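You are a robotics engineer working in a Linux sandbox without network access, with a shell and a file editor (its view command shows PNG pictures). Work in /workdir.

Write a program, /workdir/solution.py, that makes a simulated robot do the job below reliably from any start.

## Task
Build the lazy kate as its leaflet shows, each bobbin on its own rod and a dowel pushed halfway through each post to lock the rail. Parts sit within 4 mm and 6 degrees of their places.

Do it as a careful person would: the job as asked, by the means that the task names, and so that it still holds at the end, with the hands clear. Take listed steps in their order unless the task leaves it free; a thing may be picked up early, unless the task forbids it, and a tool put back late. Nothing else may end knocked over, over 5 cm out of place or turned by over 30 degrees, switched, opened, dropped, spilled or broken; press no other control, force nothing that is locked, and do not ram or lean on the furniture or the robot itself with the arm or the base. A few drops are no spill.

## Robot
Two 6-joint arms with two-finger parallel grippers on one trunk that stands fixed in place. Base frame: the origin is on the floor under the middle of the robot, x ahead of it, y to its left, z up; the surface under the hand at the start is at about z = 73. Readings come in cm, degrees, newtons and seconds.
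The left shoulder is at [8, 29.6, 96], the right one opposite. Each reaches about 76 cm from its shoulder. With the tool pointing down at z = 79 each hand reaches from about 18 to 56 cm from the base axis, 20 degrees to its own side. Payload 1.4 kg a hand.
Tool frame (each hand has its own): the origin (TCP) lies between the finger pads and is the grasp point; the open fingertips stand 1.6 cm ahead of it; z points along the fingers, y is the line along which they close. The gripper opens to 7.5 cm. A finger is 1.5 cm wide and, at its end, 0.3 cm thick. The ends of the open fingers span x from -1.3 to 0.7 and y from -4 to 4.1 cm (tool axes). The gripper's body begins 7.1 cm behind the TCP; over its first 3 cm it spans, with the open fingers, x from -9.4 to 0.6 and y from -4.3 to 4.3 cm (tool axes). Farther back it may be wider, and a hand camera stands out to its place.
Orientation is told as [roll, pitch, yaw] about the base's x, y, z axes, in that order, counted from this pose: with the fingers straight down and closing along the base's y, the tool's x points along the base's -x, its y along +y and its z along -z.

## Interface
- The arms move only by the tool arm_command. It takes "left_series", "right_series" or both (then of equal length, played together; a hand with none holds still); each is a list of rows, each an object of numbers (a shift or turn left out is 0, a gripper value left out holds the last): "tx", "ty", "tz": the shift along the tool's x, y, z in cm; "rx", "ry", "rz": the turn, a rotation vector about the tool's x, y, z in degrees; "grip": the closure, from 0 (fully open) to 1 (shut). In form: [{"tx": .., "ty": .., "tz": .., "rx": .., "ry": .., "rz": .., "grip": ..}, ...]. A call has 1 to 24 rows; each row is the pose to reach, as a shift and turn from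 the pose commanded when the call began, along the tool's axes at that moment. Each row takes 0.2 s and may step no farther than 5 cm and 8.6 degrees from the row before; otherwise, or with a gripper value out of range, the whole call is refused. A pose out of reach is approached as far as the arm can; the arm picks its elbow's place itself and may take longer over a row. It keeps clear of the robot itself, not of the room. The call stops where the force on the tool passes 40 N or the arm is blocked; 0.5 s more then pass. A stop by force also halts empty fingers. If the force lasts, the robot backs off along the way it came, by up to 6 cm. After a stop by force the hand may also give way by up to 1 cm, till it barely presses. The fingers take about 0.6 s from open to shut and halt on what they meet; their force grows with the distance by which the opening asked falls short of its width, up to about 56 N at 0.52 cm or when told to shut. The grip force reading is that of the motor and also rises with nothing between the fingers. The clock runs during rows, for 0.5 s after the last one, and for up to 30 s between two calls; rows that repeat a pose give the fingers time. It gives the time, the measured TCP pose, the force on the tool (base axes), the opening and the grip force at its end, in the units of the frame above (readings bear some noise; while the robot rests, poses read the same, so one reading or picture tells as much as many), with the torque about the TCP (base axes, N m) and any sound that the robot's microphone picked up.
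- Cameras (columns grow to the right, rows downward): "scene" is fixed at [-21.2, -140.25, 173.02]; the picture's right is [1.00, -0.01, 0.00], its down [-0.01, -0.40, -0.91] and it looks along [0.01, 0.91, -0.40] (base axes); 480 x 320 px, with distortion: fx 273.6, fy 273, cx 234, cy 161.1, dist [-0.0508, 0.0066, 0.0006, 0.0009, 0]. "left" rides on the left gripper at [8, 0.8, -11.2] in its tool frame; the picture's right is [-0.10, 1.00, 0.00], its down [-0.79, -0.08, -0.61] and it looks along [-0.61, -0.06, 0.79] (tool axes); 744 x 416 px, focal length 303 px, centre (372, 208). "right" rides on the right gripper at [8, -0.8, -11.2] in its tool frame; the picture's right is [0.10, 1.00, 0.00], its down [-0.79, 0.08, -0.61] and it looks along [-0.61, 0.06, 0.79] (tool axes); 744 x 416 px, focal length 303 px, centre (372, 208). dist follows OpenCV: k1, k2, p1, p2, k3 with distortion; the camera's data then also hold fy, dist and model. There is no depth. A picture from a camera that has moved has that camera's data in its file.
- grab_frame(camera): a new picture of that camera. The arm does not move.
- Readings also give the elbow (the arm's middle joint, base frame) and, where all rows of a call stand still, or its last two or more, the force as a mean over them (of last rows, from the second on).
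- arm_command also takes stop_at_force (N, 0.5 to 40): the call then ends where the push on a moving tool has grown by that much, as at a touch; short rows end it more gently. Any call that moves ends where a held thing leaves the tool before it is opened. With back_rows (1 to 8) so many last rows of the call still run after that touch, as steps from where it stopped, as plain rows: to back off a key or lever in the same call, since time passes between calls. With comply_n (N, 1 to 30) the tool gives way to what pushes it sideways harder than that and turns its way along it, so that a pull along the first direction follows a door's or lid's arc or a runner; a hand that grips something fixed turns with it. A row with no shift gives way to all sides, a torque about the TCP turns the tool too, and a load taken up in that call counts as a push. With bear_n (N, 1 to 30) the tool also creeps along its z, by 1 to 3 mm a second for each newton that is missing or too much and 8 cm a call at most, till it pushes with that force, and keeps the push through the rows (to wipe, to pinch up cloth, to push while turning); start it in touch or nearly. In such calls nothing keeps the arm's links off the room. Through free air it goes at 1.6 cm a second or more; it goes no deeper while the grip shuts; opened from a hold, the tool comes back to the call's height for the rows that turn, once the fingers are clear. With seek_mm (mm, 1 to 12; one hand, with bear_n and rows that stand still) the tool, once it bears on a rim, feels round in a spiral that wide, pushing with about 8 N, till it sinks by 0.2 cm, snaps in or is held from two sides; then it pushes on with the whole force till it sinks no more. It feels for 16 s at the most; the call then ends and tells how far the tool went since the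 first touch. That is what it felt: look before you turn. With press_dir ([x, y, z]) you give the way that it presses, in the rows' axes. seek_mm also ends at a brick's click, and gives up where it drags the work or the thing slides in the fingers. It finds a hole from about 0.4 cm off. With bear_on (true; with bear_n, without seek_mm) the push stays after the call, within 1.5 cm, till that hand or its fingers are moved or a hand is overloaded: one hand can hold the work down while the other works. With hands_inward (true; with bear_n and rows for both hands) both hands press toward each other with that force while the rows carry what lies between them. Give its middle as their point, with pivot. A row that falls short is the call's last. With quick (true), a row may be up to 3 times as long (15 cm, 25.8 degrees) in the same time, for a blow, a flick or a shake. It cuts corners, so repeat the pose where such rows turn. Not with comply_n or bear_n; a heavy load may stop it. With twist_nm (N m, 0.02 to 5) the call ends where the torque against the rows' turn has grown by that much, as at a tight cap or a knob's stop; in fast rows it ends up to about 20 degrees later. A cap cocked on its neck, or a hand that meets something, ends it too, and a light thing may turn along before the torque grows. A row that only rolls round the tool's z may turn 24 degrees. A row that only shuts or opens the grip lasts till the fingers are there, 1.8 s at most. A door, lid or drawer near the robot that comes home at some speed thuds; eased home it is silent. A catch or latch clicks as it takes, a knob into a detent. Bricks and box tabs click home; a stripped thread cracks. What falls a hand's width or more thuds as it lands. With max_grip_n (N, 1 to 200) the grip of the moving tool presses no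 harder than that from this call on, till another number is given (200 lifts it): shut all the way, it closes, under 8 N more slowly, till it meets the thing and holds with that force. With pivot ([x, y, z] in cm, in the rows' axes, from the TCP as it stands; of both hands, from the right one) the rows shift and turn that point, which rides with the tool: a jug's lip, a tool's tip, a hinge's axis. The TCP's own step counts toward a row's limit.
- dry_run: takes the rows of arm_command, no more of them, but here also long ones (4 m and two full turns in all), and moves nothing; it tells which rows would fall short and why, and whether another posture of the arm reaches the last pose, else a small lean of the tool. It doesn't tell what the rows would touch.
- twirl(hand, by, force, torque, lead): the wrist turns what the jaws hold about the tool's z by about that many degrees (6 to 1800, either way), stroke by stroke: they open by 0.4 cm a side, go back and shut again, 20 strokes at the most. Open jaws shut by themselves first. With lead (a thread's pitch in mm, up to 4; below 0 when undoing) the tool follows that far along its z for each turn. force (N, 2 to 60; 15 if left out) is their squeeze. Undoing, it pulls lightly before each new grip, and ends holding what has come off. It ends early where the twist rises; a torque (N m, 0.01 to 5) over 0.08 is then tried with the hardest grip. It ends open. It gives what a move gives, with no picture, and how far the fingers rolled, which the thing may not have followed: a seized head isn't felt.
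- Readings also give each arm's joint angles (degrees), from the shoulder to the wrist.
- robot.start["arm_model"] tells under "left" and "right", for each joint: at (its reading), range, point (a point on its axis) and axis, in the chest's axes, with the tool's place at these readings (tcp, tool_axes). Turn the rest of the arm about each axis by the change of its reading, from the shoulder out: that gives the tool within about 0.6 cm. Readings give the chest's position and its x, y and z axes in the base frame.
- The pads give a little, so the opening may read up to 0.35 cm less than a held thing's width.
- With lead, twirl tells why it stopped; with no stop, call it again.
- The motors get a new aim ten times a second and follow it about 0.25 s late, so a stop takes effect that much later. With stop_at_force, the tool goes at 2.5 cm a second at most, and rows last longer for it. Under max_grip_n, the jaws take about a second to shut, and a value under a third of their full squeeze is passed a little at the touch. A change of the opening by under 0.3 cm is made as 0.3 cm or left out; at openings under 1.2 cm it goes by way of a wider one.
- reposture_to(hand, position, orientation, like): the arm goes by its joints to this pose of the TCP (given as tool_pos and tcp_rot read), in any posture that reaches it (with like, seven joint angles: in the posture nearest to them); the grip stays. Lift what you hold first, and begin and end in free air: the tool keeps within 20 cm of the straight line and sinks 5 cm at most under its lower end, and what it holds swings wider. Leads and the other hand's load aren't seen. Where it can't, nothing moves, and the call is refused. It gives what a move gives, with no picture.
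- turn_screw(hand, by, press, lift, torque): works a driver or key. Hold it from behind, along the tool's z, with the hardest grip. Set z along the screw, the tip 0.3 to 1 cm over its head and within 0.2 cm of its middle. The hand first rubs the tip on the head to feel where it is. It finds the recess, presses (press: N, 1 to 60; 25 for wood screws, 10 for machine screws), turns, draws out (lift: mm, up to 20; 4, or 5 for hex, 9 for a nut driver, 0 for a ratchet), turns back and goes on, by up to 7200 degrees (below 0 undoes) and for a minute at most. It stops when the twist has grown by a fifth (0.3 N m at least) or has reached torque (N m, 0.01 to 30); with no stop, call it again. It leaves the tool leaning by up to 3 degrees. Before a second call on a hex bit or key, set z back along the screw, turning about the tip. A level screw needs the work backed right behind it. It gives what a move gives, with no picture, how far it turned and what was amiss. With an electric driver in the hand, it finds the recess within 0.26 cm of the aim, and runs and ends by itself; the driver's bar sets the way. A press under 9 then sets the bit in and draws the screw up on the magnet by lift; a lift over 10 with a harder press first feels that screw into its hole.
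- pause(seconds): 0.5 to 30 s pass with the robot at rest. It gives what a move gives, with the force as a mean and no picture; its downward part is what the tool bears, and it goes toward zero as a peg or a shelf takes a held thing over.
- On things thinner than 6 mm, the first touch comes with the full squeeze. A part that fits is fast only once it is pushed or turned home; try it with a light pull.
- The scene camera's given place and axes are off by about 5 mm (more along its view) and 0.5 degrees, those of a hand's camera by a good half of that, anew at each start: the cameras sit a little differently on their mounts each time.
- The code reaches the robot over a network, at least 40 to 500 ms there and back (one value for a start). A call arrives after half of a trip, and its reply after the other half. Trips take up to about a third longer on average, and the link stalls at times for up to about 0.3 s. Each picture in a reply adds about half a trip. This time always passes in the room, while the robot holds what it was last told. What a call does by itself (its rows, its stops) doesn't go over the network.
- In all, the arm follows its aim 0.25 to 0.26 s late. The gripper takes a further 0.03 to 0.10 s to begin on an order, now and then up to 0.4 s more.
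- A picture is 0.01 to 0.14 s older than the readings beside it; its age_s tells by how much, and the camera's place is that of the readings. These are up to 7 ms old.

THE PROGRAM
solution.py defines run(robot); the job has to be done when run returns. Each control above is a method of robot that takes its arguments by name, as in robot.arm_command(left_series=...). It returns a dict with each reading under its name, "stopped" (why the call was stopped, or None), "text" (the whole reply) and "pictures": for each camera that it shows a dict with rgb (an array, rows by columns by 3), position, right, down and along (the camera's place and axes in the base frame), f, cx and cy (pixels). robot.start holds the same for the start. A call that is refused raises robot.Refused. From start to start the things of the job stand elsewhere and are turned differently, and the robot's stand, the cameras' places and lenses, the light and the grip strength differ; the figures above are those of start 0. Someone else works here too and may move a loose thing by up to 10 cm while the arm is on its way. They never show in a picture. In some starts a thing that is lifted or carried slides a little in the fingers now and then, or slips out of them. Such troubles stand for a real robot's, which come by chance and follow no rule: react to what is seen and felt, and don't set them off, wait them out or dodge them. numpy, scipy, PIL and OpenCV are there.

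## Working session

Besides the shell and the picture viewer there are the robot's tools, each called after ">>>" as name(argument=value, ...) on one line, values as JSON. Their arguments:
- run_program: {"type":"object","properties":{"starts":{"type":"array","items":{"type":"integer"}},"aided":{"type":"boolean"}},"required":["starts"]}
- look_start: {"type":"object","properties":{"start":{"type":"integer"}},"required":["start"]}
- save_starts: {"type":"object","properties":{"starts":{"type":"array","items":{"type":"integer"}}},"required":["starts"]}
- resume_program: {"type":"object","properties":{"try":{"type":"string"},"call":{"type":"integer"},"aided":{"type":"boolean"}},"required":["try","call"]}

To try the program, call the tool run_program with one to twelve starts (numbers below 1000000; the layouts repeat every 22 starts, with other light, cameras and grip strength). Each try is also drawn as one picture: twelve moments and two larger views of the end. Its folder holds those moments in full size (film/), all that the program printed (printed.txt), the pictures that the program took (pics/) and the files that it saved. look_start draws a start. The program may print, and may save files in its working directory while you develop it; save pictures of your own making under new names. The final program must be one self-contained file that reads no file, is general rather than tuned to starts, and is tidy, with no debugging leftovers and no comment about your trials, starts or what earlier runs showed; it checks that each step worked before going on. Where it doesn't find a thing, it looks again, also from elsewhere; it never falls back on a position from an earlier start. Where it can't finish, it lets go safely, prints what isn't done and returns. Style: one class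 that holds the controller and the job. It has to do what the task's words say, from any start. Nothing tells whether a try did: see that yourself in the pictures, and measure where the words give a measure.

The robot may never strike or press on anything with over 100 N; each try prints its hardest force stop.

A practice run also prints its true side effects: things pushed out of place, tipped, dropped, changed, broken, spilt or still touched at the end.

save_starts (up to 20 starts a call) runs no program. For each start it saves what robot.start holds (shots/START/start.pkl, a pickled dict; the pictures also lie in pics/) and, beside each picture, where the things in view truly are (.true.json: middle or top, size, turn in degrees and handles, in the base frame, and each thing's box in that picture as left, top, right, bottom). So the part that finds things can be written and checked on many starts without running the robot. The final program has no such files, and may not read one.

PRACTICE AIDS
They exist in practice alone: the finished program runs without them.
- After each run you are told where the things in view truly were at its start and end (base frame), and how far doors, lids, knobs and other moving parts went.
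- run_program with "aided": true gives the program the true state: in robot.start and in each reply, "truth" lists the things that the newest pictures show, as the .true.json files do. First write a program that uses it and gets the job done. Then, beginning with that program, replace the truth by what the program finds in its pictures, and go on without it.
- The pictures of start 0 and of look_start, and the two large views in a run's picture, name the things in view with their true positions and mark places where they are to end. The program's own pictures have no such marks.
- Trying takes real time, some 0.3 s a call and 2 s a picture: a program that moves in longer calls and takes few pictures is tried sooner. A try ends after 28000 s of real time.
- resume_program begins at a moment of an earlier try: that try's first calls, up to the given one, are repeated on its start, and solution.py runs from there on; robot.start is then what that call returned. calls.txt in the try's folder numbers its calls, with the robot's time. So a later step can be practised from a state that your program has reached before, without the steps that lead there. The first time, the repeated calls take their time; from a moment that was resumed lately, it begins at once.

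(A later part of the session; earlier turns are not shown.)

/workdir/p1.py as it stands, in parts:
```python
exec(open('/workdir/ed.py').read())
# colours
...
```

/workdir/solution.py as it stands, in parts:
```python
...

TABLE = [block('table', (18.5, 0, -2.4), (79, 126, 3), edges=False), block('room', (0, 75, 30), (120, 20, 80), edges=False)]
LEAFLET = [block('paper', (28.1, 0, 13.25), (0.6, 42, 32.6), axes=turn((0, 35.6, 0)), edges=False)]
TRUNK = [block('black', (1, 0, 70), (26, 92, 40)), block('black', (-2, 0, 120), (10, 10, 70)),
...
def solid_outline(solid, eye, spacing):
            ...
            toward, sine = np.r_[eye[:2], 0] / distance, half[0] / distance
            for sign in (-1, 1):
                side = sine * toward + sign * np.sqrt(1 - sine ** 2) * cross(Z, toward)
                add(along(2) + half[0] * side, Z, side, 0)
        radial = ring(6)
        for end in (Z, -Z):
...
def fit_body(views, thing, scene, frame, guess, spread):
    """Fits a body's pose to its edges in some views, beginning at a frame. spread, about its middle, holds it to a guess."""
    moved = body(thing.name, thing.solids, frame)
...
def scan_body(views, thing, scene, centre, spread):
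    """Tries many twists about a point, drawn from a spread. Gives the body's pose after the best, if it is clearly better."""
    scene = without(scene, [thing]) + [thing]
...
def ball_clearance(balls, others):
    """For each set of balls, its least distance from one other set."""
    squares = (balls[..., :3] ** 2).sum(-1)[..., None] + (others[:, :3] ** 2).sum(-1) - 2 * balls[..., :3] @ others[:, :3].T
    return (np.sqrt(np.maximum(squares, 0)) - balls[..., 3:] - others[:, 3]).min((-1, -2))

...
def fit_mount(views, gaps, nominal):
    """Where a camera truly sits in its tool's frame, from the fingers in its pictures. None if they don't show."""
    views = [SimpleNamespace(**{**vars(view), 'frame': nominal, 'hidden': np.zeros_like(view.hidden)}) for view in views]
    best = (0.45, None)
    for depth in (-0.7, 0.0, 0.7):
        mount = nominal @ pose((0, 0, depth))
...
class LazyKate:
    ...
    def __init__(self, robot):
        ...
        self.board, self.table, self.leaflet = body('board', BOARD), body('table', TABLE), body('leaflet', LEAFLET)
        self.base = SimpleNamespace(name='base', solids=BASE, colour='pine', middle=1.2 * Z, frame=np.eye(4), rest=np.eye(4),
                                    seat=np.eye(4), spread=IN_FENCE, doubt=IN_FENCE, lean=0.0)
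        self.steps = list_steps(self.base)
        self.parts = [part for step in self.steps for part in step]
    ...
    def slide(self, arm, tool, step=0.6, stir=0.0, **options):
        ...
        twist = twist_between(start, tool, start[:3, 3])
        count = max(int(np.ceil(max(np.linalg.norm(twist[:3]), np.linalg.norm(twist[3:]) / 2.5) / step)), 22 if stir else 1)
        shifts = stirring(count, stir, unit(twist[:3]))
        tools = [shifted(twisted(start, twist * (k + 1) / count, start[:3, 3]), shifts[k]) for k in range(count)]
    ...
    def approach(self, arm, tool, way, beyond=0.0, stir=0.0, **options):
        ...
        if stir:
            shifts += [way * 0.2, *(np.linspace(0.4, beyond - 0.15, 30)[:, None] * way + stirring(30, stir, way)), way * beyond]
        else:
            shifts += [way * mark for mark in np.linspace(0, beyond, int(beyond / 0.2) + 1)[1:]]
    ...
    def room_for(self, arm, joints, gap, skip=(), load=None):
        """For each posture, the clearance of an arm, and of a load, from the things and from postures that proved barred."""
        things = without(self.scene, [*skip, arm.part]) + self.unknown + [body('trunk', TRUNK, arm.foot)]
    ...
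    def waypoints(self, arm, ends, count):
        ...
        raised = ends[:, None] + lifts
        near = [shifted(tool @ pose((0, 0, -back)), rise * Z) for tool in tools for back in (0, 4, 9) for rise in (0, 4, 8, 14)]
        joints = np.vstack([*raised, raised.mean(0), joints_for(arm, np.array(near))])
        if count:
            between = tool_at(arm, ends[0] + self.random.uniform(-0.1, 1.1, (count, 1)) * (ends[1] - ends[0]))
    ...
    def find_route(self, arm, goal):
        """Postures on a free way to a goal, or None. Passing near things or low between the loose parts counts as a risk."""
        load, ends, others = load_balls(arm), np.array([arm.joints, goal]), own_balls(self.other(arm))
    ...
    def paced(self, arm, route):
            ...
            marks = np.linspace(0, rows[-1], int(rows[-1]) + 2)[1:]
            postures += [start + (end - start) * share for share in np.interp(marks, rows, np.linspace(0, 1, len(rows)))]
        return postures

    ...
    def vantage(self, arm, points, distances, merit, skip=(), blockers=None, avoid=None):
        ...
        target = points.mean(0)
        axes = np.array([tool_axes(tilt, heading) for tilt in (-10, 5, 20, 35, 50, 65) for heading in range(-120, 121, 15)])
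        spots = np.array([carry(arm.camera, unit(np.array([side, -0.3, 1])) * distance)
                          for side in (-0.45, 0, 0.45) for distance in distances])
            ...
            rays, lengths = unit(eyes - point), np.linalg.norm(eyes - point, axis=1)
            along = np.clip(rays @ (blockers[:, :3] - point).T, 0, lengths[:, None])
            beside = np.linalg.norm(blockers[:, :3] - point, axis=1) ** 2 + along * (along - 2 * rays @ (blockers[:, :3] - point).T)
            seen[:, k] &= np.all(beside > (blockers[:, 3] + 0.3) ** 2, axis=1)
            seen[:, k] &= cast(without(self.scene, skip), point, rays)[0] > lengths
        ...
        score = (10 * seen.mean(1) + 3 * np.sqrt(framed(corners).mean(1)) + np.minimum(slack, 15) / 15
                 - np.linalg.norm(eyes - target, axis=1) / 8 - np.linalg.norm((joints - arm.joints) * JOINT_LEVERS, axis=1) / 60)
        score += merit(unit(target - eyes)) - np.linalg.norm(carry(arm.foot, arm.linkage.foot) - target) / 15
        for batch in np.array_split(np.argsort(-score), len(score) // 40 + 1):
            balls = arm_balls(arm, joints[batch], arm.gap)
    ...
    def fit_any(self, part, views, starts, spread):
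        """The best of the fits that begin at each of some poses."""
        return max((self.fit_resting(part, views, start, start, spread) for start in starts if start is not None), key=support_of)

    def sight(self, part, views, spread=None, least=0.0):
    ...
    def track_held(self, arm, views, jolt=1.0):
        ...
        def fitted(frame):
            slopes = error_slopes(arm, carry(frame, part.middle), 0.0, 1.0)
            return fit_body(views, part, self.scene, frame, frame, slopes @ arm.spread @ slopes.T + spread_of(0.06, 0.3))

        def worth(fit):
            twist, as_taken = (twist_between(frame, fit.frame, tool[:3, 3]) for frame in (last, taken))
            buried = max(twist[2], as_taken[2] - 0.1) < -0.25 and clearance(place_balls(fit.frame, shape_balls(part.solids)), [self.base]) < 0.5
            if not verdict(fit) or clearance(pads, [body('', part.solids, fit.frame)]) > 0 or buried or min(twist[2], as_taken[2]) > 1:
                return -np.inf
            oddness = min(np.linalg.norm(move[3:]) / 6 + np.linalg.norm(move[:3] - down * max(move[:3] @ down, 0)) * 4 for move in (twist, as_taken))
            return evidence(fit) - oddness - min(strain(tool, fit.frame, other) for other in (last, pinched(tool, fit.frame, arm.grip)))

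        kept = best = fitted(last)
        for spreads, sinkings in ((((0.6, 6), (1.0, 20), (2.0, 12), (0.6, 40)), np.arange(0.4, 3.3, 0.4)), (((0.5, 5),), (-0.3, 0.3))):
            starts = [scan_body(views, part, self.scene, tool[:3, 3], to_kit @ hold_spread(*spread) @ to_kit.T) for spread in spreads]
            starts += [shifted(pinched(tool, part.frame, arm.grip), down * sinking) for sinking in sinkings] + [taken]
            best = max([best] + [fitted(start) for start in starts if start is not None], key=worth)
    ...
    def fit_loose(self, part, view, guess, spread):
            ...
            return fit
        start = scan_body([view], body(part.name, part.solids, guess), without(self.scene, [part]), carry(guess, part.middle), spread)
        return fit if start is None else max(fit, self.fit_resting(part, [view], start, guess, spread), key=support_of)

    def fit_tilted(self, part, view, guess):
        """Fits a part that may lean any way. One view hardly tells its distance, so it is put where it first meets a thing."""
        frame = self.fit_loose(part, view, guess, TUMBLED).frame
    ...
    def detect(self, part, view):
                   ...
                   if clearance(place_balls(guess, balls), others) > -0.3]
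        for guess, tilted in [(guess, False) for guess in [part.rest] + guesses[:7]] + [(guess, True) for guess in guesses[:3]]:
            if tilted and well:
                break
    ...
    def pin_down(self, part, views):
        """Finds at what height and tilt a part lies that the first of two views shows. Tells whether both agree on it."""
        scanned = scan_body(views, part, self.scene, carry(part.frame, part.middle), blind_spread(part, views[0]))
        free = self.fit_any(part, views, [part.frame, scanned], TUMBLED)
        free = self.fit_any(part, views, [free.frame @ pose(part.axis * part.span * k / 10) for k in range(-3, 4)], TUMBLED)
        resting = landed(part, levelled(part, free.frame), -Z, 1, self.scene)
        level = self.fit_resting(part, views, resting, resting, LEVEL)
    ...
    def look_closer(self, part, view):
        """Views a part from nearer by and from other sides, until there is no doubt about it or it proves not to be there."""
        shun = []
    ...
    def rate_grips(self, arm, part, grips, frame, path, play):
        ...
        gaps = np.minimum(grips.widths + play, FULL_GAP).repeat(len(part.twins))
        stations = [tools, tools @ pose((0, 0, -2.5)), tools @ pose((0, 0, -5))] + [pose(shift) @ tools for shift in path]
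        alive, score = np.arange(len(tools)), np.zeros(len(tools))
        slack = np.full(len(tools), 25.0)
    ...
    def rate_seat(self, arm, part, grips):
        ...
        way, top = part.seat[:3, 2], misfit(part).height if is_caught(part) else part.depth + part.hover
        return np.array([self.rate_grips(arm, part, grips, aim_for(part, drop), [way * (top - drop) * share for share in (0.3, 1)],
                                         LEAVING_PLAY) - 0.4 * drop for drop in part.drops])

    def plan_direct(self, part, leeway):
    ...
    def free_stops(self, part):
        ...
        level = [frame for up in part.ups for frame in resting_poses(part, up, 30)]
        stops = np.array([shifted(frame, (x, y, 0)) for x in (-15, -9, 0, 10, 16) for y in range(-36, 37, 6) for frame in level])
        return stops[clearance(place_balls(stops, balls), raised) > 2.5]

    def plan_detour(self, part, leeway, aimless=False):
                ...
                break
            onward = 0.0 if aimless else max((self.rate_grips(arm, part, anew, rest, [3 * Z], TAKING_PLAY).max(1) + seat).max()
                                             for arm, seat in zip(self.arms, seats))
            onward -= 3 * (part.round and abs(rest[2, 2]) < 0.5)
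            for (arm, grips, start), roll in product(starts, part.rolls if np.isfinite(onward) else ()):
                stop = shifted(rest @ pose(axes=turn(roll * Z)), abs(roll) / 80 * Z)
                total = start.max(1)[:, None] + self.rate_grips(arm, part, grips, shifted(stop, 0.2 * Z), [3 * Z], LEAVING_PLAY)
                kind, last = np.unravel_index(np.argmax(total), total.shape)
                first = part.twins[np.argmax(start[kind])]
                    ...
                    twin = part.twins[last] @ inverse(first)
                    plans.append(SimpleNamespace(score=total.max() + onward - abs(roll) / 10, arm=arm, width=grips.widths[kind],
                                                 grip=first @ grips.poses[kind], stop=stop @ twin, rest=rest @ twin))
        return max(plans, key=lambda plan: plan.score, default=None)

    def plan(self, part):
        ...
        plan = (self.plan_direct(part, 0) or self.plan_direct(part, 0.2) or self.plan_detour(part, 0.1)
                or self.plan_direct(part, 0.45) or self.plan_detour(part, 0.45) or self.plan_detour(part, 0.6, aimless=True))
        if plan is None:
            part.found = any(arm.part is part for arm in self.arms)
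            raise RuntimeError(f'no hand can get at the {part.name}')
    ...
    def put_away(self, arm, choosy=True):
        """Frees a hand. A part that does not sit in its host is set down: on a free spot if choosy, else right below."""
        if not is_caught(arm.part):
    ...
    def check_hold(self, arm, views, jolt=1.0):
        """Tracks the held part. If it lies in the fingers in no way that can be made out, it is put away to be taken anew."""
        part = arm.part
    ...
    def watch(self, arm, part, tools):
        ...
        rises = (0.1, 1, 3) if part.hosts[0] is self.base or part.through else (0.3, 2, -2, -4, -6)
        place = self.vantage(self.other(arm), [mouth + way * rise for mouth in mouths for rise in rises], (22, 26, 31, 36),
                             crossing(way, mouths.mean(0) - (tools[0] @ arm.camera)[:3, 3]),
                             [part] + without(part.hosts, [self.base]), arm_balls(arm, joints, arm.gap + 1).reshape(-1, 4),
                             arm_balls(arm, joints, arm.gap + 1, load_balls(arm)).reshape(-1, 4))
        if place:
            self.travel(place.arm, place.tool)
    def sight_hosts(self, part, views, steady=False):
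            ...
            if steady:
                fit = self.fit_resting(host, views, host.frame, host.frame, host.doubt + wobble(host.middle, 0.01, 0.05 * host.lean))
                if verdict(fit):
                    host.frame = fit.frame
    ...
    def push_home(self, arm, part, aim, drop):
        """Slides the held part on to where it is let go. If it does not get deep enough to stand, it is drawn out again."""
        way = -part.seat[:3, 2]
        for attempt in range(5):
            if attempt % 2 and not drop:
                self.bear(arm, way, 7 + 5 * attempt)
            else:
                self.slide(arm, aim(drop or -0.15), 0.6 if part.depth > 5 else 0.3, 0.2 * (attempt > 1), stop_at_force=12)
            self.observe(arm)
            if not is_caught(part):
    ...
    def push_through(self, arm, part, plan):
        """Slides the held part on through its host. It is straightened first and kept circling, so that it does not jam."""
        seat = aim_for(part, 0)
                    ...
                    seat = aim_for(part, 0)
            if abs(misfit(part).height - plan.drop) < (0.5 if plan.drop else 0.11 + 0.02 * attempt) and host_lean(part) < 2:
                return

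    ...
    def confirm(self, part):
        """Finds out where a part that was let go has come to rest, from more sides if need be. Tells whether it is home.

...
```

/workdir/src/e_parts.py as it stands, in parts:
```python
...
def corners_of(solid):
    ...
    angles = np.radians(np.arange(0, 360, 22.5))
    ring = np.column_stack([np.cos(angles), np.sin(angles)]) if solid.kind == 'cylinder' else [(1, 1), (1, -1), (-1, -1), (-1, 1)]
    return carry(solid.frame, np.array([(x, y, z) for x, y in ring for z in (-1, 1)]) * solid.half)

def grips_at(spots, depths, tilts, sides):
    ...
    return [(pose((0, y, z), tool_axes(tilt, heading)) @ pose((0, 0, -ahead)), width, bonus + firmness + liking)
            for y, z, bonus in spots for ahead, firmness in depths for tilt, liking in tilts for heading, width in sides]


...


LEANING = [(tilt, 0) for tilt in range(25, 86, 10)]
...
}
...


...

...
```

```bash
cd /workdir; cp -r src src_029pre; cat > /tmp/wrap.py <<'E'
exec(open('/workdir/ed.py').read())
sub('b_model',"""TABLE = [block('table', (18.5, 0, -2.4), (79, 126, 3), edges=False), block('room', (0, 75, 30), (120, 20, 80), edges=False)]""",
"""TABLE = [block('table', (18.5, 0, -2.4), (79, 126, 3), edges=False),
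         block('room', (0, 75, 30), (120, 20, 80), edges=False)]""")
sub('c_vision',"""Fits a body's pose to its edges in some views, beginning at a frame. spread, about its middle, holds it to a guess.""",
"""Fits a body's pose to its edges in some views, from a frame on. A spread about its middle ties it to a guess.""")
sub('c_vision',"""Tries many twists about a point, drawn from a spread. Gives the body's pose after the best, if it is clearly better.""",
"""Tries many twists about a point, drawn from a spread. Gives the best pose, if it clearly beats the body's own.""")
sub('d_arm',"""    squares = (balls[..., :3] ** 2).sum(-1)[..., None] + (others[:, :3] ** 2).sum(-1) - 2 * balls[..., :3] @ others[:, :3].T
""","""    first, second = balls[..., :3], others[:, :3]
    squares = (first ** 2).sum(-1)[..., None] + (second ** 2).sum(-1) - 2 * first @ second.T
""")
sub('d_arm',"""    for sign in (-1, 1):
        for corners in (np.vstack([FINGER_BACK[:4], FINGER_PAD]), np.vstack([FINGER_BACK[3:], FINGER_PAD[-1:], FINGER_ROOT])):
            pieces.append((corners + (0, gap / 2, 0)) * (1, sign, 1))
""","""    tip, root = np.vstack([FINGER_BACK[:4], FINGER_PAD]), np.vstack([FINGER_BACK[3:], FINGER_PAD[-1:], FINGER_ROOT])
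    pieces += [(corners + (0, gap / 2, 0)) * (1, sign, 1) for sign in (-1, 1) for corners in (tip, root)]
""")
sub('d_arm',"""    views = [SimpleNamespace(**{**vars(view), 'frame': nominal, 'hidden': np.zeros_like(view.hidden)}) for view in views]
""","""    views = [SimpleNamespace(**{**vars(view), 'frame': nominal, 'hidden': np.zeros_like(view.hidden)})
             for view in views]
""")
sub('e_parts',"""    ring = np.column_stack([np.cos(angles), np.sin(angles)]) if solid.kind == 'cylinder' else [(1, 1), (1, -1), (-1, -1), (-1, 1)]
""","""    circle, square = np.column_stack([np.cos(angles), np.sin(angles)]), [(1, 1), (1, -1), (-1, -1), (-1, 1)]
    ring = circle if solid.kind == 'cylinder' else square
""")
sub('e_parts',"""            for y, z, bonus in spots for ahead, firmness in depths for tilt, liking in tilts for heading, width in sides]
""","""            for (y, z, bonus), (ahead, firmness), (tilt, liking), (heading, width)
            in product(spots, depths, tilts, sides)]
""")
sub('e_parts',"""                twins=np.array(twins), round=turns > 2, ups=ups, all_ups=[*ups, *odd_ups], depth=depth, force=force, lift=lift, hover=hover,
                drops=drops, lean=lean, through=through, rolls=rolls, grips=grip_table(grips))
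""","""                twins=np.array(twins), round=turns > 2, ups=ups, all_ups=[*ups, *odd_ups], depth=depth, force=force,
                lift=lift, hover=hover, drops=drops, lean=lean, through=through, rolls=rolls, grips=grip_table(grips))
""")
s=open('/workdir/src/e_parts.py').read()
a=s.index("LEANING = [(tilt, 0)"); b=s.index("IN_STAND = spread_of")
new='''LEANING = [(tilt, 0) for tilt in range(25, 86, 10)]
UPRIGHT = [(30, 0), (40, 0), (50, 0), (60, -0.3), (70, -0.8), (80, -1.5)]
FALLEN = [(tilt, -3) for tilt in (95, 110, 125, -55, -70, -85, -100, -120)]
POST_SIDES = [(0, 2.8), (90, 2.4)]
POST_GRIPS = (grips_at([(0, 9, 0), (0, 10.5, 0), (0, 12, -0.3)], [(0, 0), (0.8, -1)], UPRIGHT, POST_SIDES)
              + grips_at([(0, 5, -1), (0, 8, 0), (0, 11, 0)], [(0.8, 0), (1.4, -1)], FALLEN, POST_SIDES))
ROD_GRIPS = (grips_at([(0, 7, 0.3), (0, 8.5, 0), (0, 10, -0.3)], [(0, 0), (1.4, -2)], UPRIGHT, [(0, 0.8)])
             + grips_at([(0, 7.5, 0), (0, 10, -0.5), (0, 12.5, -1.5)], [(1.4, 0)], FALLEN, [(0, 0.8)]))
WASHER_GRIPS = grips_at([(0, 0.25, 0)], [(1.0, 0), (1.5, -1.5)],
                        [(0, -0.8), (15, 0), (25, 0), (35, -0.4), (45, -1.6), (55, -2.6)], [(0, 4.1)])
# A bobbin is held by its top flange, best deep between the fingers, or else by its yarn.
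BOBBIN_GRIPS = (grips_at([(0, 7.75, 0)], [(0, 0)], LEANING[:5], [(0, 5.5)])
                + grips_at([(0, 8.75, -0.7), (0, 9.75, -1.4)], [(0, 0)], LEANING, [(0, 5.5)])
                + grips_at([(0, 9.75, -3)], [(0.9, 0)], LEANING, [(0, 5.5)])
                + grips_at([(0, 5, -3)], [(0, 0), (0.6, -0.5)], [(90, 0), (105, 0), (120, 0), (135, 0)], [(0, 4.8)]))
RAIL_GRIPS = grips_at([(y, 0.6, -abs(y) / 4) for y in (-7, -3.5, 0, 3.5, 7)], [(1.0, 0), (1.3, -0.5), (1.55, -1.5)],
                      [(tilt, 0) for tilt in (0, 15, 30, 45)], [(90, 3.0)])
DOWEL_GRIPS = grips_at([(0, 3.6, 0), (0, 4.6, -0.5), (0, 5.6, -0.5)], [(0.9, 0), (1.4, -1.5)],
                       [(-tilt, 0) for tilt in (45, 55, 65, 75, 90)], [(0, 0.7)])
GUIDE_GRIPS = grips_at([(0, 3.5, 0), (0, 4.5, -0.4), (0, 5.5, -0.8)], [(0, 0), (1.2, -1.5)],
                       [(15, 0)] + UPRIGHT + FALLEN, [(0, 1.8), (90, 1.4)])
PEG_GRIPS = grips_at([(0, 3.7, 0)], [(0.3, 0), (0.9, -1)],
                     [(0, 0), (15, 0)] + UPRIGHT + FALLEN + [(150, -3)], [(0, 2.2)])
KINDS = {
    'post': traits(POST, POST_GRIPS, [X, Y], 1.8, turns=2, hover=4.0, lean=0.25, odd_ups=[Z]),
    'rod': traits(ROD, ROD_GRIPS, [X], 1.9, flips=True, lift=4.2, hover=5.5, lean=2.0),
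    'washer': traits(WASHER, WASHER_GRIPS, [Z], 13.1, flips=True, force=20, drops=(3, 4, 5, 6, 7, 8.5)),
    'rail': traits(RAIL, RAIL_GRIPS, [Z], 3.4, turns=2, flips=True, odd_ups=[unit(Z + 0.27 * X), unit(Z - 0.27 * X)]),
    'dowel': traits(DOWEL, DOWEL_GRIPS, [X], 3.9, flips=True, drops=(0.0, 2.0, 2.3), lean=2.5, through=True),
    'guide': traits(GUIDE, GUIDE_GRIPS, [X, Y], 1.5, turns=2, hover=3.5, rolls=(0, -33, 33), odd_ups=[Z]),
    'peg': traits(PEG, PEG_GRIPS, [Z, X, -Z], 1.6, odd_ups=[unit(X + 0.21 * Z)]),
    **{f'{colour} bobbin': traits(bobbin_shape(colour), BOBBIN_GRIPS, [Z, X], 12.6, flips=True, force=40, hover=4.0,
                                  drops=(0.1, 0.5, 1.0, 2.0))
       for colour in ('red', 'yellow', 'blue')},
}
'''
open('/workdir/src/e_parts.py','w').write(s[:a]+new+s[b:])
sub('e_parts',"""    posts = [make_part('post', pose((*stand, 0.2)), row(y, 0.6), [base]) for stand, y in zip(POST_STANDS, (-POST_Y, POST_Y))]
""","""    posts = [make_part('post', pose((*stand, 0.2)), row(y, 0.6), [base])
             for stand, y in zip(POST_STANDS, (-POST_Y, POST_Y))]
""")
sub('e_parts',"""    return lambda rays: -sum(3 * np.exp(-(np.linalg.norm(rays - ray, axis=1) / 0.3) ** 2) for ray in shun) - 2 * rays[:, 2]
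""","""    def merit(rays):
        return -sum(3 * np.exp(-(np.linalg.norm(rays - ray, axis=1) / 0.3) ** 2) for ray in shun) - 2 * rays[:, 2]

    return merit
""")
sub('e_parts',"A merit of lines of sight that tell how far off a thing is that lies along a way, beside the last of some others.",
"A merit of lines of sight: with the last of some others, they tell how far off a thing is that lies along a way.".replace("with the last of some others, they tell how far off a thing is that lies along a way","beside the last of some others, they range a thing that lies along a way"))
sub('e_parts',"""    return carry(part.frame, part.middle + np.array([(0, 0, 0), (0, 1, 1), (0, -1, 1), (0, 1, -1), (0, -1, -1)]) * reach)
""","""    signs = np.array([(0, 0, 0), (0, 1, 1), (0, -1, 1), (0, 1, -1), (0, -1, -1)])
    return carry(part.frame, part.middle + signs * reach)
""")
sub('e_parts',"""    return in_sight(view, pixels, 6) & (depth > 0) & (distance < 52) & (cast(scene, eye, unit(points - eye))[0] > distance - 1)
""","""    uncovered = cast(scene, eye, unit(points - eye))[0] > distance - 1
    return in_sight(view, pixels, 6) & (depth > 0) & (distance < 52) & uncovered
""")
sub('e_parts',"""    return [pose((0, 0, -(corners @ up).min()), turn((0, 0, yaw)) @ axes) @ pose(-part.middle) for yaw in range(0, span, step)]
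""","""    height = -(corners @ up).min()
    return [pose(height * Z, turn(yaw * Z) @ axes) @ pose(-part.middle) for yaw in range(0, span, step)]
""")
sub('e_parts',"""    twists[:2, :3], twists[2:, 3:] = (2.5 * ray, 0.08 * part.span * way), (15 * unit(cross(ray, way)), 12 * (not part.round) * way)
""","""    twists[:2, :3] = 2.5 * ray, 0.08 * part.span * way
    twists[2:, 3:] = 15 * unit(cross(ray, way)), 12 * (not part.round) * way
""")
sub('e_parts',"""    hulls = [np.clip(project(view, carry(frame, corners_of(as_seen(solid, frame, eye))))[0] / 2, -150, 500) for solid in solids]
""","""    hulls = [np.clip(project(view, carry(frame, corners_of(as_seen(solid, frame, eye))))[0] / 2, -150, 500)
             for solid in solids]
""")
sub('e_parts',"""        cv2.fillConvexPoly(mask, cv2.convexHull(((hull - low) * 8).astype(np.int32)), float(solid.colour == part.colour),
                           shift=3)
    window = cv2.warpAffine(gains, np.column_stack([np.eye(2), reach - low]), tuple((high - low + 1 + 2 * reach).tolist()))
""","""        eighths = cv2.convexHull(((hull - low) * 8).astype(np.int32))
        cv2.fillConvexPoly(mask, eighths, float(solid.colour == part.colour), shift=3)
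    size = tuple((high - low + 1 + 2 * reach).tolist())
    window = cv2.warpAffine(gains, np.column_stack([np.eye(2), reach - low]), size)
""")
sub('e_parts',"""                rated = [(*match_silhouette(view, part, laid(resting, centre, level), gains, 6 + int(size / 2)), resting)
""","""                rated = [(*match_silhouette(view, part, laid(resting, centre, level), gains, reach), resting)
""")
sub('e_parts',"""            continue
        for up in part.all_ups:
""","""            continue
        reach = 6 + int(size / 2)
        for up in part.all_ups:
""")
sub('f_ctrl',"""        self.base = SimpleNamespace(name='base', solids=BASE, colour='pine', middle=1.2 * Z, frame=np.eye(4), rest=np.eye(4),
                                    seat=np.eye(4), spread=IN_FENCE, doubt=IN_FENCE, lean=0.0)
""","""        self.base = SimpleNamespace(name='base', solids=BASE, colour='pine', middle=1.2 * Z, frame=np.eye(4),
                                    rest=np.eye(4), seat=np.eye(4), spread=IN_FENCE, doubt=IN_FENCE, lean=0.0)
""")
sub('f_ctrl',"""        count = max(int(np.ceil(max(np.linalg.norm(twist[:3]), np.linalg.norm(twist[3:]) / 2.5) / step)), 22 if stir else 1)
""","""        length = max(np.linalg.norm(twist[:3]), np.linalg.norm(twist[3:]) / 2.5)
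        count = max(int(np.ceil(length / step)), 22 if stir else 1)
""")
sub('f_ctrl',"""            shifts += [way * 0.2, *(np.linspace(0.4, beyond - 0.15, 30)[:, None] * way + stirring(30, stir, way)), way * beyond]
""","""            spiral = np.linspace(0.4, beyond - 0.15, 30)[:, None] * way + stirring(30, stir, way)
            shifts += [way * 0.2, *spiral, way * beyond]
""")
sub('f_ctrl',"For each posture, the clearance of an arm, and of a load, from the things and from postures that proved barred.",
"For each posture, how far an arm and a load stay from the things and from postures that proved barred.")
sub('f_ctrl',"""        near = [shifted(tool @ pose((0, 0, -back)), rise * Z) for tool in tools for back in (0, 4, 9) for rise in (0, 4, 8, 14)]
""","""        near = [shifted(tool @ pose((0, 0, -back)), rise * Z)
                for tool, back, rise in product(tools, (0, 4, 9), (0, 4, 8, 14))]
""")
sub('f_ctrl',"Postures on a free way to a goal, or None. Passing near things or low between the loose parts counts as a risk.",
"Postures on a free way to a goal, or None. To pass near things or low between the loose parts is a risk.")
sub('f_ctrl',"""            postures += [start + (end - start) * share for share in np.interp(marks, rows, np.linspace(0, 1, len(rows)))]
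""","""            shares = np.interp(marks, rows, np.linspace(0, 1, len(rows)))
            postures += [start + (end - start) * share for share in shares]
""")
sub('g_see',"""        axes = np.array([tool_axes(tilt, heading) for tilt in (-10, 5, 20, 35, 50, 65) for heading in range(-120, 121, 15)])
""","""        axes = np.array([tool_axes(tilt, heading) for tilt in range(-10, 66, 15) for heading in range(-120, 121, 15)])
""")
sub('g_see',"""            along = np.clip(rays @ (blockers[:, :3] - point).T, 0, lengths[:, None])
            beside = np.linalg.norm(blockers[:, :3] - point, axis=1) ** 2 + along * (along - 2 * rays @ (blockers[:, :3] - point).T)
""","""            offsets = blockers[:, :3] - point
            along = np.clip(rays @ offsets.T, 0, lengths[:, None])
            beside = np.linalg.norm(offsets, axis=1) ** 2 + along * (along - 2 * rays @ offsets.T)
""")
sub('g_see',"""                 - np.linalg.norm(eyes - target, axis=1) / 8 - np.linalg.norm((joints - arm.joints) * JOINT_LEVERS, axis=1) / 60)
""","""                 - np.linalg.norm(eyes - target, axis=1) / 8
                 - np.linalg.norm((joints - arm.joints) * JOINT_LEVERS, axis=1) / 60)
""")
sub('g_see',"""        return max((self.fit_resting(part, views, start, start, spread) for start in starts if start is not None), key=support_of)
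""","""        fits = [self.fit_resting(part, views, start, start, spread) for start in starts if start is not None]
        return max(fits, key=support_of)
""")
sub('g_see',"""            return fit_body(views, part, self.scene, frame, frame, slopes @ arm.spread @ slopes.T + spread_of(0.06, 0.3))
""","""            prior = slopes @ arm.spread @ slopes.T + spread_of(0.06, 0.3)
            return fit_body(views, part, self.scene, frame, frame, prior)
""")
sub('g_see',"""            buried = max(twist[2], as_taken[2] - 0.1) < -0.25 and clearance(place_balls(fit.frame, shape_balls(part.solids)), [self.base]) < 0.5
            if not verdict(fit) or clearance(pads, [body('', part.solids, fit.frame)]) > 0 or buried or min(twist[2], as_taken[2]) > 1:
                return -np.inf
            oddness = min(np.linalg.norm(move[3:]) / 6 + np.linalg.norm(move[:3] - down * max(move[:3] @ down, 0)) * 4 for move in (twist, as_taken))
            return evidence(fit) - oddness - min(strain(tool, fit.frame, other) for other in (last, pinched(tool, fit.frame, arm.grip)))

        kept = best = fitted(last)
        for spreads, sinkings in ((((0.6, 6), (1.0, 20), (2.0, 12), (0.6, 40)), np.arange(0.4, 3.3, 0.4)), (((0.5, 5),), (-0.3, 0.3))):
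            starts = [scan_body(views, part, self.scene, tool[:3, 3], to_kit @ hold_spread(*spread) @ to_kit.T) for spread in spreads]
""","""            sunk, risen = max(twist[2], as_taken[2] - 0.1) < -0.25, min(twist[2], as_taken[2]) > 1
            buried = sunk and clearance(place_balls(fit.frame, shape_balls(part.solids)), [self.base]) < 0.5
            if not verdict(fit) or buried or risen or clearance(pads, [body('', part.solids, fit.frame)]) > 0:
                return -np.inf
            oddness = min(np.linalg.norm(move[3:]) / 6 + np.linalg.norm(move[:3] - down * max(move[:3] @ down, 0)) * 4
                          for move in (twist, as_taken))
            forced = min(strain(tool, fit.frame, other) for other in (last, pinched(tool, fit.frame, arm.grip)))
            return evidence(fit) - oddness - forced

        kept = best = fitted(last)
        wide = [(0.6, 6), (1.0, 20), (2.0, 12), (0.6, 40)], np.arange(0.4, 3.3, 0.4)
        narrow = [(0.5, 5)], (-0.3, 0.3)
        for spreads, sinkings in (wide, narrow):
            starts = [scan_body(views, part, self.scene, tool[:3, 3], to_kit @ hold_spread(*spread) @ to_kit.T)
                      for spread in spreads]
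""")
sub('g_see',"""        start = scan_body([view], body(part.name, part.solids, guess), without(self.scene, [part]), carry(guess, part.middle), spread)
""","""        guessed = body(part.name, part.solids, guess)
        start = scan_body([view], guessed, without(self.scene, [part]), carry(guess, part.middle), spread)
""")
sub('g_see',"Fits a part that may lean any way. One view hardly tells its distance, so it is put where it first meets a thing.",
"Fits a part that may lean any way. One view hardly tells its distance, so it is put where it meets a thing.")
sub('g_see',"""        for guess, tilted in [(guess, False) for guess in [part.rest] + guesses[:7]] + [(guess, True) for guess in guesses[:3]]:
""","""        for guess, tilted in [*product([part.rest] + guesses[:7], [False]), *product(guesses[:3], [True])]:
""")
sub('g_see',"Finds at what height and tilt a part lies that the first of two views shows. Tells whether both agree on it.",
"Finds the height and tilt of a part that the first of two views shows. Tells whether both agree on it.")
sub('g_see',"""        free = self.fit_any(part, views, [free.frame @ pose(part.axis * part.span * k / 10) for k in range(-3, 4)], TUMBLED)
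""","""        along = [free.frame @ pose(part.axis * part.span * k / 10) for k in range(-3, 4)]
        free = self.fit_any(part, views, along, TUMBLED)
""")
sub('g_see',"Views a part from nearer by and from other sides, until there is no doubt about it or it proves not to be there.",
"Views a part from nearer by and from other sides, until it is beyond doubt or proves not to be there.")
sub('h_grasp',"""        stations = [tools, tools @ pose((0, 0, -2.5)), tools @ pose((0, 0, -5))] + [pose(shift) @ tools for shift in path]
""","""        stations = [tools @ pose((0, 0, -back)) for back in (0, 2.5, 5)] + [pose(shift) @ tools for shift in path]
""")
sub('h_grasp',"""        return np.array([self.rate_grips(arm, part, grips, aim_for(part, drop), [way * (top - drop) * share for share in (0.3, 1)],
                                         LEAVING_PLAY) - 0.4 * drop for drop in part.drops])
""","""        paths = {drop: [way * (top - drop) * share for share in (0.3, 1)] for drop in part.drops}
        return np.array([self.rate_grips(arm, part, grips, aim_for(part, drop), path, LEAVING_PLAY) - 0.4 * drop
                         for drop, path in paths.items()])
""")
sub('h_grasp',"""        stops = np.array([shifted(frame, (x, y, 0)) for x in (-15, -9, 0, 10, 16) for y in range(-36, 37, 6) for frame in level])
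""","""        stops = np.array([shifted(frame, (x, y, 0))
                          for x, y, frame in product((-15, -9, 0, 10, 16), range(-36, 37, 6), level)])
""")
sub('h_grasp',"""            onward = 0.0 if aimless else max((self.rate_grips(arm, part, anew, rest, [3 * Z], TAKING_PLAY).max(1) + seat).max()
                                             for arm, seat in zip(self.arms, seats))
            onward -= 3 * (part.round and abs(rest[2, 2]) < 0.5)
""","""            onward = -3.0 * (part.round and abs(rest[2, 2]) < 0.5)
            if not aimless:
                onward += max((self.rate_grips(arm, part, anew, rest, [3 * Z], TAKING_PLAY).max(1) + seat).max()
                              for arm, seat in zip(self.arms, seats))
""")
sub('h_grasp',"""                total = start.max(1)[:, None] + self.rate_grips(arm, part, grips, shifted(stop, 0.2 * Z), [3 * Z], LEAVING_PLAY)
""","""                leaving = self.rate_grips(arm, part, grips, shifted(stop, 0.2 * Z), [3 * Z], LEAVING_PLAY)
                total = start.max(1)[:, None] + leaving
""")
sub('h_grasp',"""                    plans.append(SimpleNamespace(score=total.max() + onward - abs(roll) / 10, arm=arm, width=grips.widths[kind],
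                                                 grip=first @ grips.poses[kind], stop=stop @ twin, rest=rest @ twin))
""","""                    plans.append(SimpleNamespace(score=total.max() + onward - abs(roll) / 10, arm=arm,
                                                 width=grips.widths[kind], grip=first @ grips.poses[kind],
                                                 stop=stop @ twin, rest=rest @ twin))
""")
sub('h_grasp',"""                or self.plan_direct(part, 0.45) or self.plan_detour(part, 0.45) or self.plan_detour(part, 0.6, aimless=True))
""","""                or self.plan_direct(part, 0.45) or self.plan_detour(part, 0.45)
                or self.plan_detour(part, 0.6, aimless=True))
""")
sub('h_grasp',"Frees a hand. A part that does not sit in its host is set down: on a free spot if choosy, else right below.",
"Frees a hand. A part that is not in its host is set down: on a free spot if choosy, else right below.")
sub('h_grasp',"Tracks the held part. If it lies in the fingers in no way that can be made out, it is put away to be taken anew.",
"Tracks the held part. If its pose in the fingers can't be made out, it is put away to be taken anew.")
sub('i_job',"""        place = self.vantage(self.other(arm), [mouth + way * rise for mouth in mouths for rise in rises], (22, 26, 31, 36),
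                             crossing(way, mouths.mean(0) - (tools[0] @ arm.camera)[:3, 3]),
                             [part] + without(part.hosts, [self.base]), arm_balls(arm, joints, arm.gap + 1).reshape(-1, 4),
                             arm_balls(arm, joints, arm.gap + 1, load_balls(arm)).reshape(-1, 4))
""","""        points = [mouth + way * rise for mouth in mouths for rise in rises]
        merit = crossing(way, mouths.mean(0) - (tools[0] @ arm.camera)[:3, 3])
        blockers, avoid = (arm_balls(arm, joints, arm.gap + 1, load).reshape(-1, 4) for load in (None, load_balls(arm)))
        place = self.vantage(self.other(arm), points, (22, 26, 31, 36), merit,
                             [part] + without(part.hosts, [self.base]), blockers, avoid)
""")
sub('i_job',"""                fit = self.fit_resting(host, views, host.frame, host.frame, host.doubt + wobble(host.middle, 0.01, 0.05 * host.lean))
""","""                spread = host.doubt + wobble(host.middle, 0.01, 0.05 * host.lean)
                fit = self.fit_resting(host, views, host.frame, host.frame, spread)
""")
sub('i_job',"Slides the held part on to where it is let go. If it does not get deep enough to stand, it is drawn out again.",
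"Slides the held part on to where it is let go. If it does not get deep enough to stand, it is drawn out.")
sub('i_job',"""                self.slide(arm, aim(drop or -0.15), 0.6 if part.depth > 5 else 0.3, 0.2 * (attempt > 1), stop_at_force=12)
""","""                self.slide(arm, aim(drop or -0.15), step, 0.2 * (attempt > 1), stop_at_force=12)
""")
sub('i_job',"""        way = -part.seat[:3, 2]
        for attempt in range(5):
            if attempt % 2""","""        way, step = -part.seat[:3, 2], 0.6 if part.depth > 5 else 0.3
        for attempt in range(5):
            if attempt % 2""")
sub('i_job',"Slides the held part on through its host. It is straightened first and kept circling, so that it does not jam.",
"Slides the held part on through its host. It is straightened first and kept circling, lest it jam.")
sub('i_job',"""            if abs(misfit(part).height - plan.drop) < (0.5 if plan.drop else 0.11 + 0.02 * attempt) and host_lean(part) < 2:
""","""            tolerance = 0.5 if plan.drop else 0.11 + 0.02 * attempt
            if abs(misfit(part).height - plan.drop) < tolerance and host_lean(part) < 2:
""")
sub('i_job',"Finds out where a part that was let go has come to rest, from more sides if need be. Tells whether it is home.",
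"Finds where a part that was let go has come to rest, from more sides if need be. Tells whether it is home.")
E
python /tmp/wrap.py; grep -nE '^.{121,}$' src/*.py | grep -vE 'self\.(note|trace)\(' | sed 's/^src\///'
python fin.py
python - <<'E'
import ast
src=open('/workdir/solution.py').read(); t=ast.parse(src)
# unused locals / args / top-level names / methods
for f in ast.walk(t):
    if isinstance(f,ast.FunctionDef):
        st={};ld=set()
        for n in ast.walk(f):
            if isinstance(n,ast.Name):
                (ld.add(n.id) if isinstance(n.ctx,ast.Load) else st.setdefault(n.id,n.lineno))
            if isinstance(n,ast.AugAssign) and isinstance(n.target,ast.Name): ld.add(n.target.id)
            if isinstance(n,ast.arg): st.setdefault(n.arg,n.lineno)
        u=[k for k in st if k not in ld and k not in('_','self')]
        if u: print('local',f.name,u)
loads={n.id for n in ast.walk(t) if isinstance(n,ast.Name) and isinstance(n.ctx,ast.Load)}|{n.attr for n in ast.walk(t) if isinstance(n,ast.Attribute) and isinstance(n.ctx,ast.Load)}
for n in ast.walk(t):
    if isinstance(n,ast.FunctionDef) and n.name not in loads: print('func',n.name)
for n in t.body:
    if isinstance(n,ast.Assign):
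        for m in ast.walk(n.targets[0]):
            if isinstance(m,ast.Name) and m.id not in loads: print('const',m.id)
    if isinstance(n,(ast.Import,ast.ImportFrom)):
        for a in n.names:
            if (a.asname or a.name) not in loads: print('import',a.name)
import re
for c in re.findall(r"'(\w+)': \(\d+, \d+, \d+\)",src):
    if src.count("'%s'"%c)<2: print('colour',c)
# keyword attrs never read
kw={k.arg for n in ast.walk(t) if isinstance(n,ast.Call) and getattr(n.func,'id','') in('SimpleNamespace','dict') for k in n.keywords if k.arg}
print([k for k in kw if k not in {n.attr for n in ast.walk(t) if isinstance(n,ast.Attribute) and isinstance(n.ctx,ast.Load)}])
E
```

```text
g_see.py:225:        """Fits a part that may lean any way. One view hardly tells its distance, so it is put where it meets a thing."""
func run
func __init__
[]
```

```bash
cd /workdir; python - <<'E'
exec(open('/workdir/ed.py').read())
sub('g_see',"Fits a part that may lean any way. One view hardly tells its distance, so it is put where it meets a thing.",
"Fits a part that may lean any way. One view hardly tells its range, so it is put where it meets a thing.")
E
python mk.py; cat t16.py | head -60; time python t16.py 3 2>&1 | tail -30
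```

```text
# kinematic dry run of the whole job: no vision, arms follow exactly
exec(open('/workdir/offlib.py').read())
class K(LazyKate):
    def play(s,arm,postures,rest=1,**o):
        s.rows+=len(postures); s.calls+=1
        J=np.array(postures); sl=joint_room(arm.linkage,J).min()
        if sl<0: s.log.append(f'LIMIT {arm.side} {sl:.0f} {s.cur.name}')
        put(arm,tool_at(arm,postures[-1]))
    def command(s,arm,rows,**o):
        if 'grip' in rows[0]:
            g=(1-rows[0]['grip'])*7.5; arm.gap=g if g>0.01 else s.w
    def look(s,arm): s.looks+=1; arm.view=SimpleNamespace(arm=arm,frame=arm.tool@arm.camera); return arm.view
    def audit(s,*a): pass
    def track_held(s,*a): return True
    def sight(s,*a): return True
    def sight_hosts(s,part,views,steady=False):
        for h in part.hosts: h.doubt=spread_of((0.01,0.01,0.01),0.01) if len(views)>2 else h.spread
    def sight_seated(s,part,views): part.doubt=spread_of(.01,.01); return SimpleNamespace(share=1,count=100,bars=PLAIN_BARS)
    def take(s,part,plan): s.w=plan.width; return LazyKate.take(s,part,plan)
    def note(s,*a):
        if a[0]=="STEP": s.cur=s.nxt or s.cur
        if a[0]=="PLAN" and ("bobbin" in a[1] or "washer" in a[1]) and not any(x.part for x in s.arms): s.log.append(f"{a[1][:3]} z{a[5][2]:.1f} t{np.degrees(np.arccos(-a[7][2])):.0f} d{a[9]}")
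        if a[0]=='TROUBLE' or (a[0]=='route' and (a[2]>30 or a[3]>45)): s.log.append(f'{s.cur.name} {a}')
    def save(s,p): s.nxt=p
    def truth(s,p): return ''
for n in map(int,sys.argv[1:]):
    k=layout(n); k.__class__=K; k.rows=k.calls=k.looks=0; k.log=[]; t0=time.process_time(); k.cur=k.parts[0]
    for a in k.arms: k.park(a)
    k.build(); print(n,'rows',k.rows,'calls',k.calls,'looks',k.looks,'cpu %.0f'%(time.process_time()-t0),*k.log,sep=' | ')
The lazy kate is built.
3 | rows | 2104 | calls | 216 | looks | 301 | cpu 10 | rod ('route', 'left', 60, 52.0, 3) | was z1.2 t25 d6 | was z1.2 t25 d5 | was z1.2 t15 d5 | yel z7.8 t55 d0.1 | blu z7.8 t45 d2.0 | red z7.8 t55 d2.0 | dowel ('TROUBLE', RuntimeError('the dowel does not sit right')) | dowel ('TROUBLE', RuntimeError('the dowel does not sit right')) | peg ('route', 'left', 120, inf, None)
real	0m11.478s
user	0m11.135s
sys	0m0.287s
```

```bash
cd /workdir; cat t43.py | head -70; cat t34.py
```

```text
# two-view pin_down on recorded views: t43.py name half
exec(open('/workdir/t35.py').read())
LOG=[]; LazyKate.note=lambda s,*a:LOG.append(a)
from collections import Counter
st=Counter(); name=sys.argv[1]
for j,D in enumerate(drops(['027'],name)):
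    if j%2!=int(sys.argv[2]): continue
    ns=[s['n'] for s in D.S if D.n0+3<s['n']<min(D.n1,D.first)][:9]; V=[]
    if not D.seen: continue
    t=D.seen[min(1,len(D.seen)-1)][1]; c=np.array(t['centre'])-D.K
    for n in ns:
        k,v=state_for(D,n); p=k.parts[D.idx]; p.found=False
        tf=true_frames(t,D.K,p)[0]
        V.append((n,v,shows(v,carry(tf,np.linspace(0,p.length,10)[:,None]*Z),k.scene).mean()))
    out=[]; done=0
    for n,v,vis in V:
        if vis<.5 or done>=2: continue
        ray=unit(c-v.frame[:3,3])
        O=[(w.frame[:3,3],m,w) for m,w,vs in V if m!=n and vs>.75 and angle_between(ray,c-w.frame[:3,3])>22]
        if not O: continue
        eye,m,w=max(O,key=lambda o:crossing(tf[:3,2],ray)(unit(c-o[0])[None])[0]-np.linalg.norm(c-o[0])/8)
        k,_=state_for(D,n); v.arm=w.arm=_.arm; p=k.parts[D.idx]; p.found=False; p.frame=p.rest=pose((0,0,60)); k.detect(p,v)
        if not p.found: continue
        done+=1; e0=np.linalg.norm(carry(p.frame,p.middle)-c); LOG.clear(); ok=k.pin_down(p,[v,w]); a=LOG[-1]
        e=a[6]-c; st[('ok' if ok else 'no')+('good' if np.linalg.norm(e)<.6 else 'bad')]+=1
        print(D.run[-2:],D.idx,n,m,'tilt',t['tilt'],'e0 %.1f'%e0,ok,'level' if a[2] else 'free',a[3:6],'err',e,'axisz %.2f'%a[7][2],flush=True)
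print(st)
# outcome of each injected drop
import re,glob,sys,pickle,numpy as np,os
np.set_printoptions(precision=1,suppress=True)
KEY={'rod':'steel','post':'post','rail':'top rail','peg':'tension peg','dowel':'dowel','guide':'guide','washer':'washer','red':'red','blue':'blue plying','yellow':'yellow'}
for d in sorted(glob.glob(f'runs/{sys.argv[1]}_*')):
    L=open(d+'/notes.txt').read().split('\n'); S=pickle.load(open(d+'/states.pkl','rb'))
    g=[t['centre'] for s_ in S[:6] for t in s_['truth'] or [] if 'dowel' in t['name']]; K=np.array((g[0][0]+12.5,max(c[1] for c in g)+24,73.9))
    for i,l in enumerate(L):
        m=re.match(r'\[(\d+)\] DROP (\d+) (\w+) (?:bobbin )?(.*)',l)
        if not m: continue
        j=next((j for j in range(i,len(L)) if 'STEP' in L[j]),len(L)-2); seg=L[i:j]; n1=int(re.match(r'\[(\d+)',L[j])[1])
        tr=[x.split('TROUBLE ')[1].replace('the '+m[3],'').strip() for x in seg if 'TROUBLE' in x][1:]
        tr=[x for x in tr if not (m[3]=='dowel' and 'sit right' in x)]
        n0=int(m[1]); before=[np.array(t['centre']) for s in S if s['n']<n0 for t in s['truth'] or [] if KEY.get(m[3],m[3]) in t['name']]
        new=[(np.array(t['centre'])-K,t['yaw'],t['tilt']) for s in S if n0<s['n']<n1 for t in s['truth'] or [] if KEY.get(m[3],m[3]) in t['name'] and min(np.linalg.norm(before-np.array(t['centre']),axis=1))>1.5]
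        w=new[0] if new else None
        print(d[-7:],f'{n0}-{n1}',m[3],'h%.0f'%float(m[4].strip('[] ').split()[2]),w and '%s y%d t%d'%w,'GAVE UP' if any('GIVE UP' in x for x in seg) else 'ok',list(dict.fromkeys(tr)))
```

```bash
cd /workdir; (timeout 300 python t43.py rod 0 2>&1 | tail -12) & (timeout 300 python t43.py washer 1 2>&1 | tail -8); wait; python fin.py; wc -l solution.py; grep -cE '^.{121,}$' solution.py; cp -r src src_029; cp solution.py final_029.py
```

```text
Counter()
52 3 262 255 tilt 90 e0 0.4 True level (129, 132, [(0.91, 125), (0.93, 83)]) err [-0.08  0.04  0.02] axisz -0.00
53 2 108 112 tilt 90 e0 0.1 True level (90, 92, [(0.99, 75), (0.83, 75)]) err [-0.    0.1   0.03] axisz -0.00
53 2 110 112 tilt 90 e0 0.3 True level (92, 94, [(0.84, 97), (0.85, 75)]) err [ 0.16  0.08 -0.02] axisz -0.00
54 3 295 299 tilt 90 e0 0.0 True level (109, 109, [(1.0, 71), (0.9, 99)]) err [-0.12  0.09  0.13] axisz -0.00
54 3 299 313 tilt 90 e0 0.1 True level (92, 101, [(0.9, 99), (0.91, 68)]) err [-0.12  0.13  0.15] axisz -0.00
55 2 179 183 tilt 90 e0 0.4 True level (86, 88, [(0.91, 70), (0.98, 63)]) err [0.03 0.05 0.04] axisz -0.00
55 2 181 179 tilt 90 e0 0.2 True level (109, 104, [(0.88, 102), (0.87, 70)]) err [0.16 0.02 0.03] axisz -0.01
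55 4 461 474 tilt 90 e0 1.3 True level (101, 102, [(0.86, 86), (0.91, 82)]) err [-0.12 -0.04  0.11] axisz -0.00
55 4 463 474 tilt 90 e0 19.8 True level (128, 130, [(0.89, 111), (0.87, 113)]) err [-19.48  -3.64   0.05] axisz 0.00
56 3 164 170 tilt 90 e0 0.0 True level (87, 82, [(0.96, 70), (0.97, 59)]) err [0.2  0.05 0.02] axisz 0.00
56 3 166 170 tilt 90 e0 0.3 True level (91, 85, [(0.94, 71), (0.94, 62)]) err [ 0.23  0.1  -0.02] axisz 0.00
Counter({'okgood': 24, 'okbad': 4, 'nobad': 2, 'nogood': 1})
2303 solution.py
0
```

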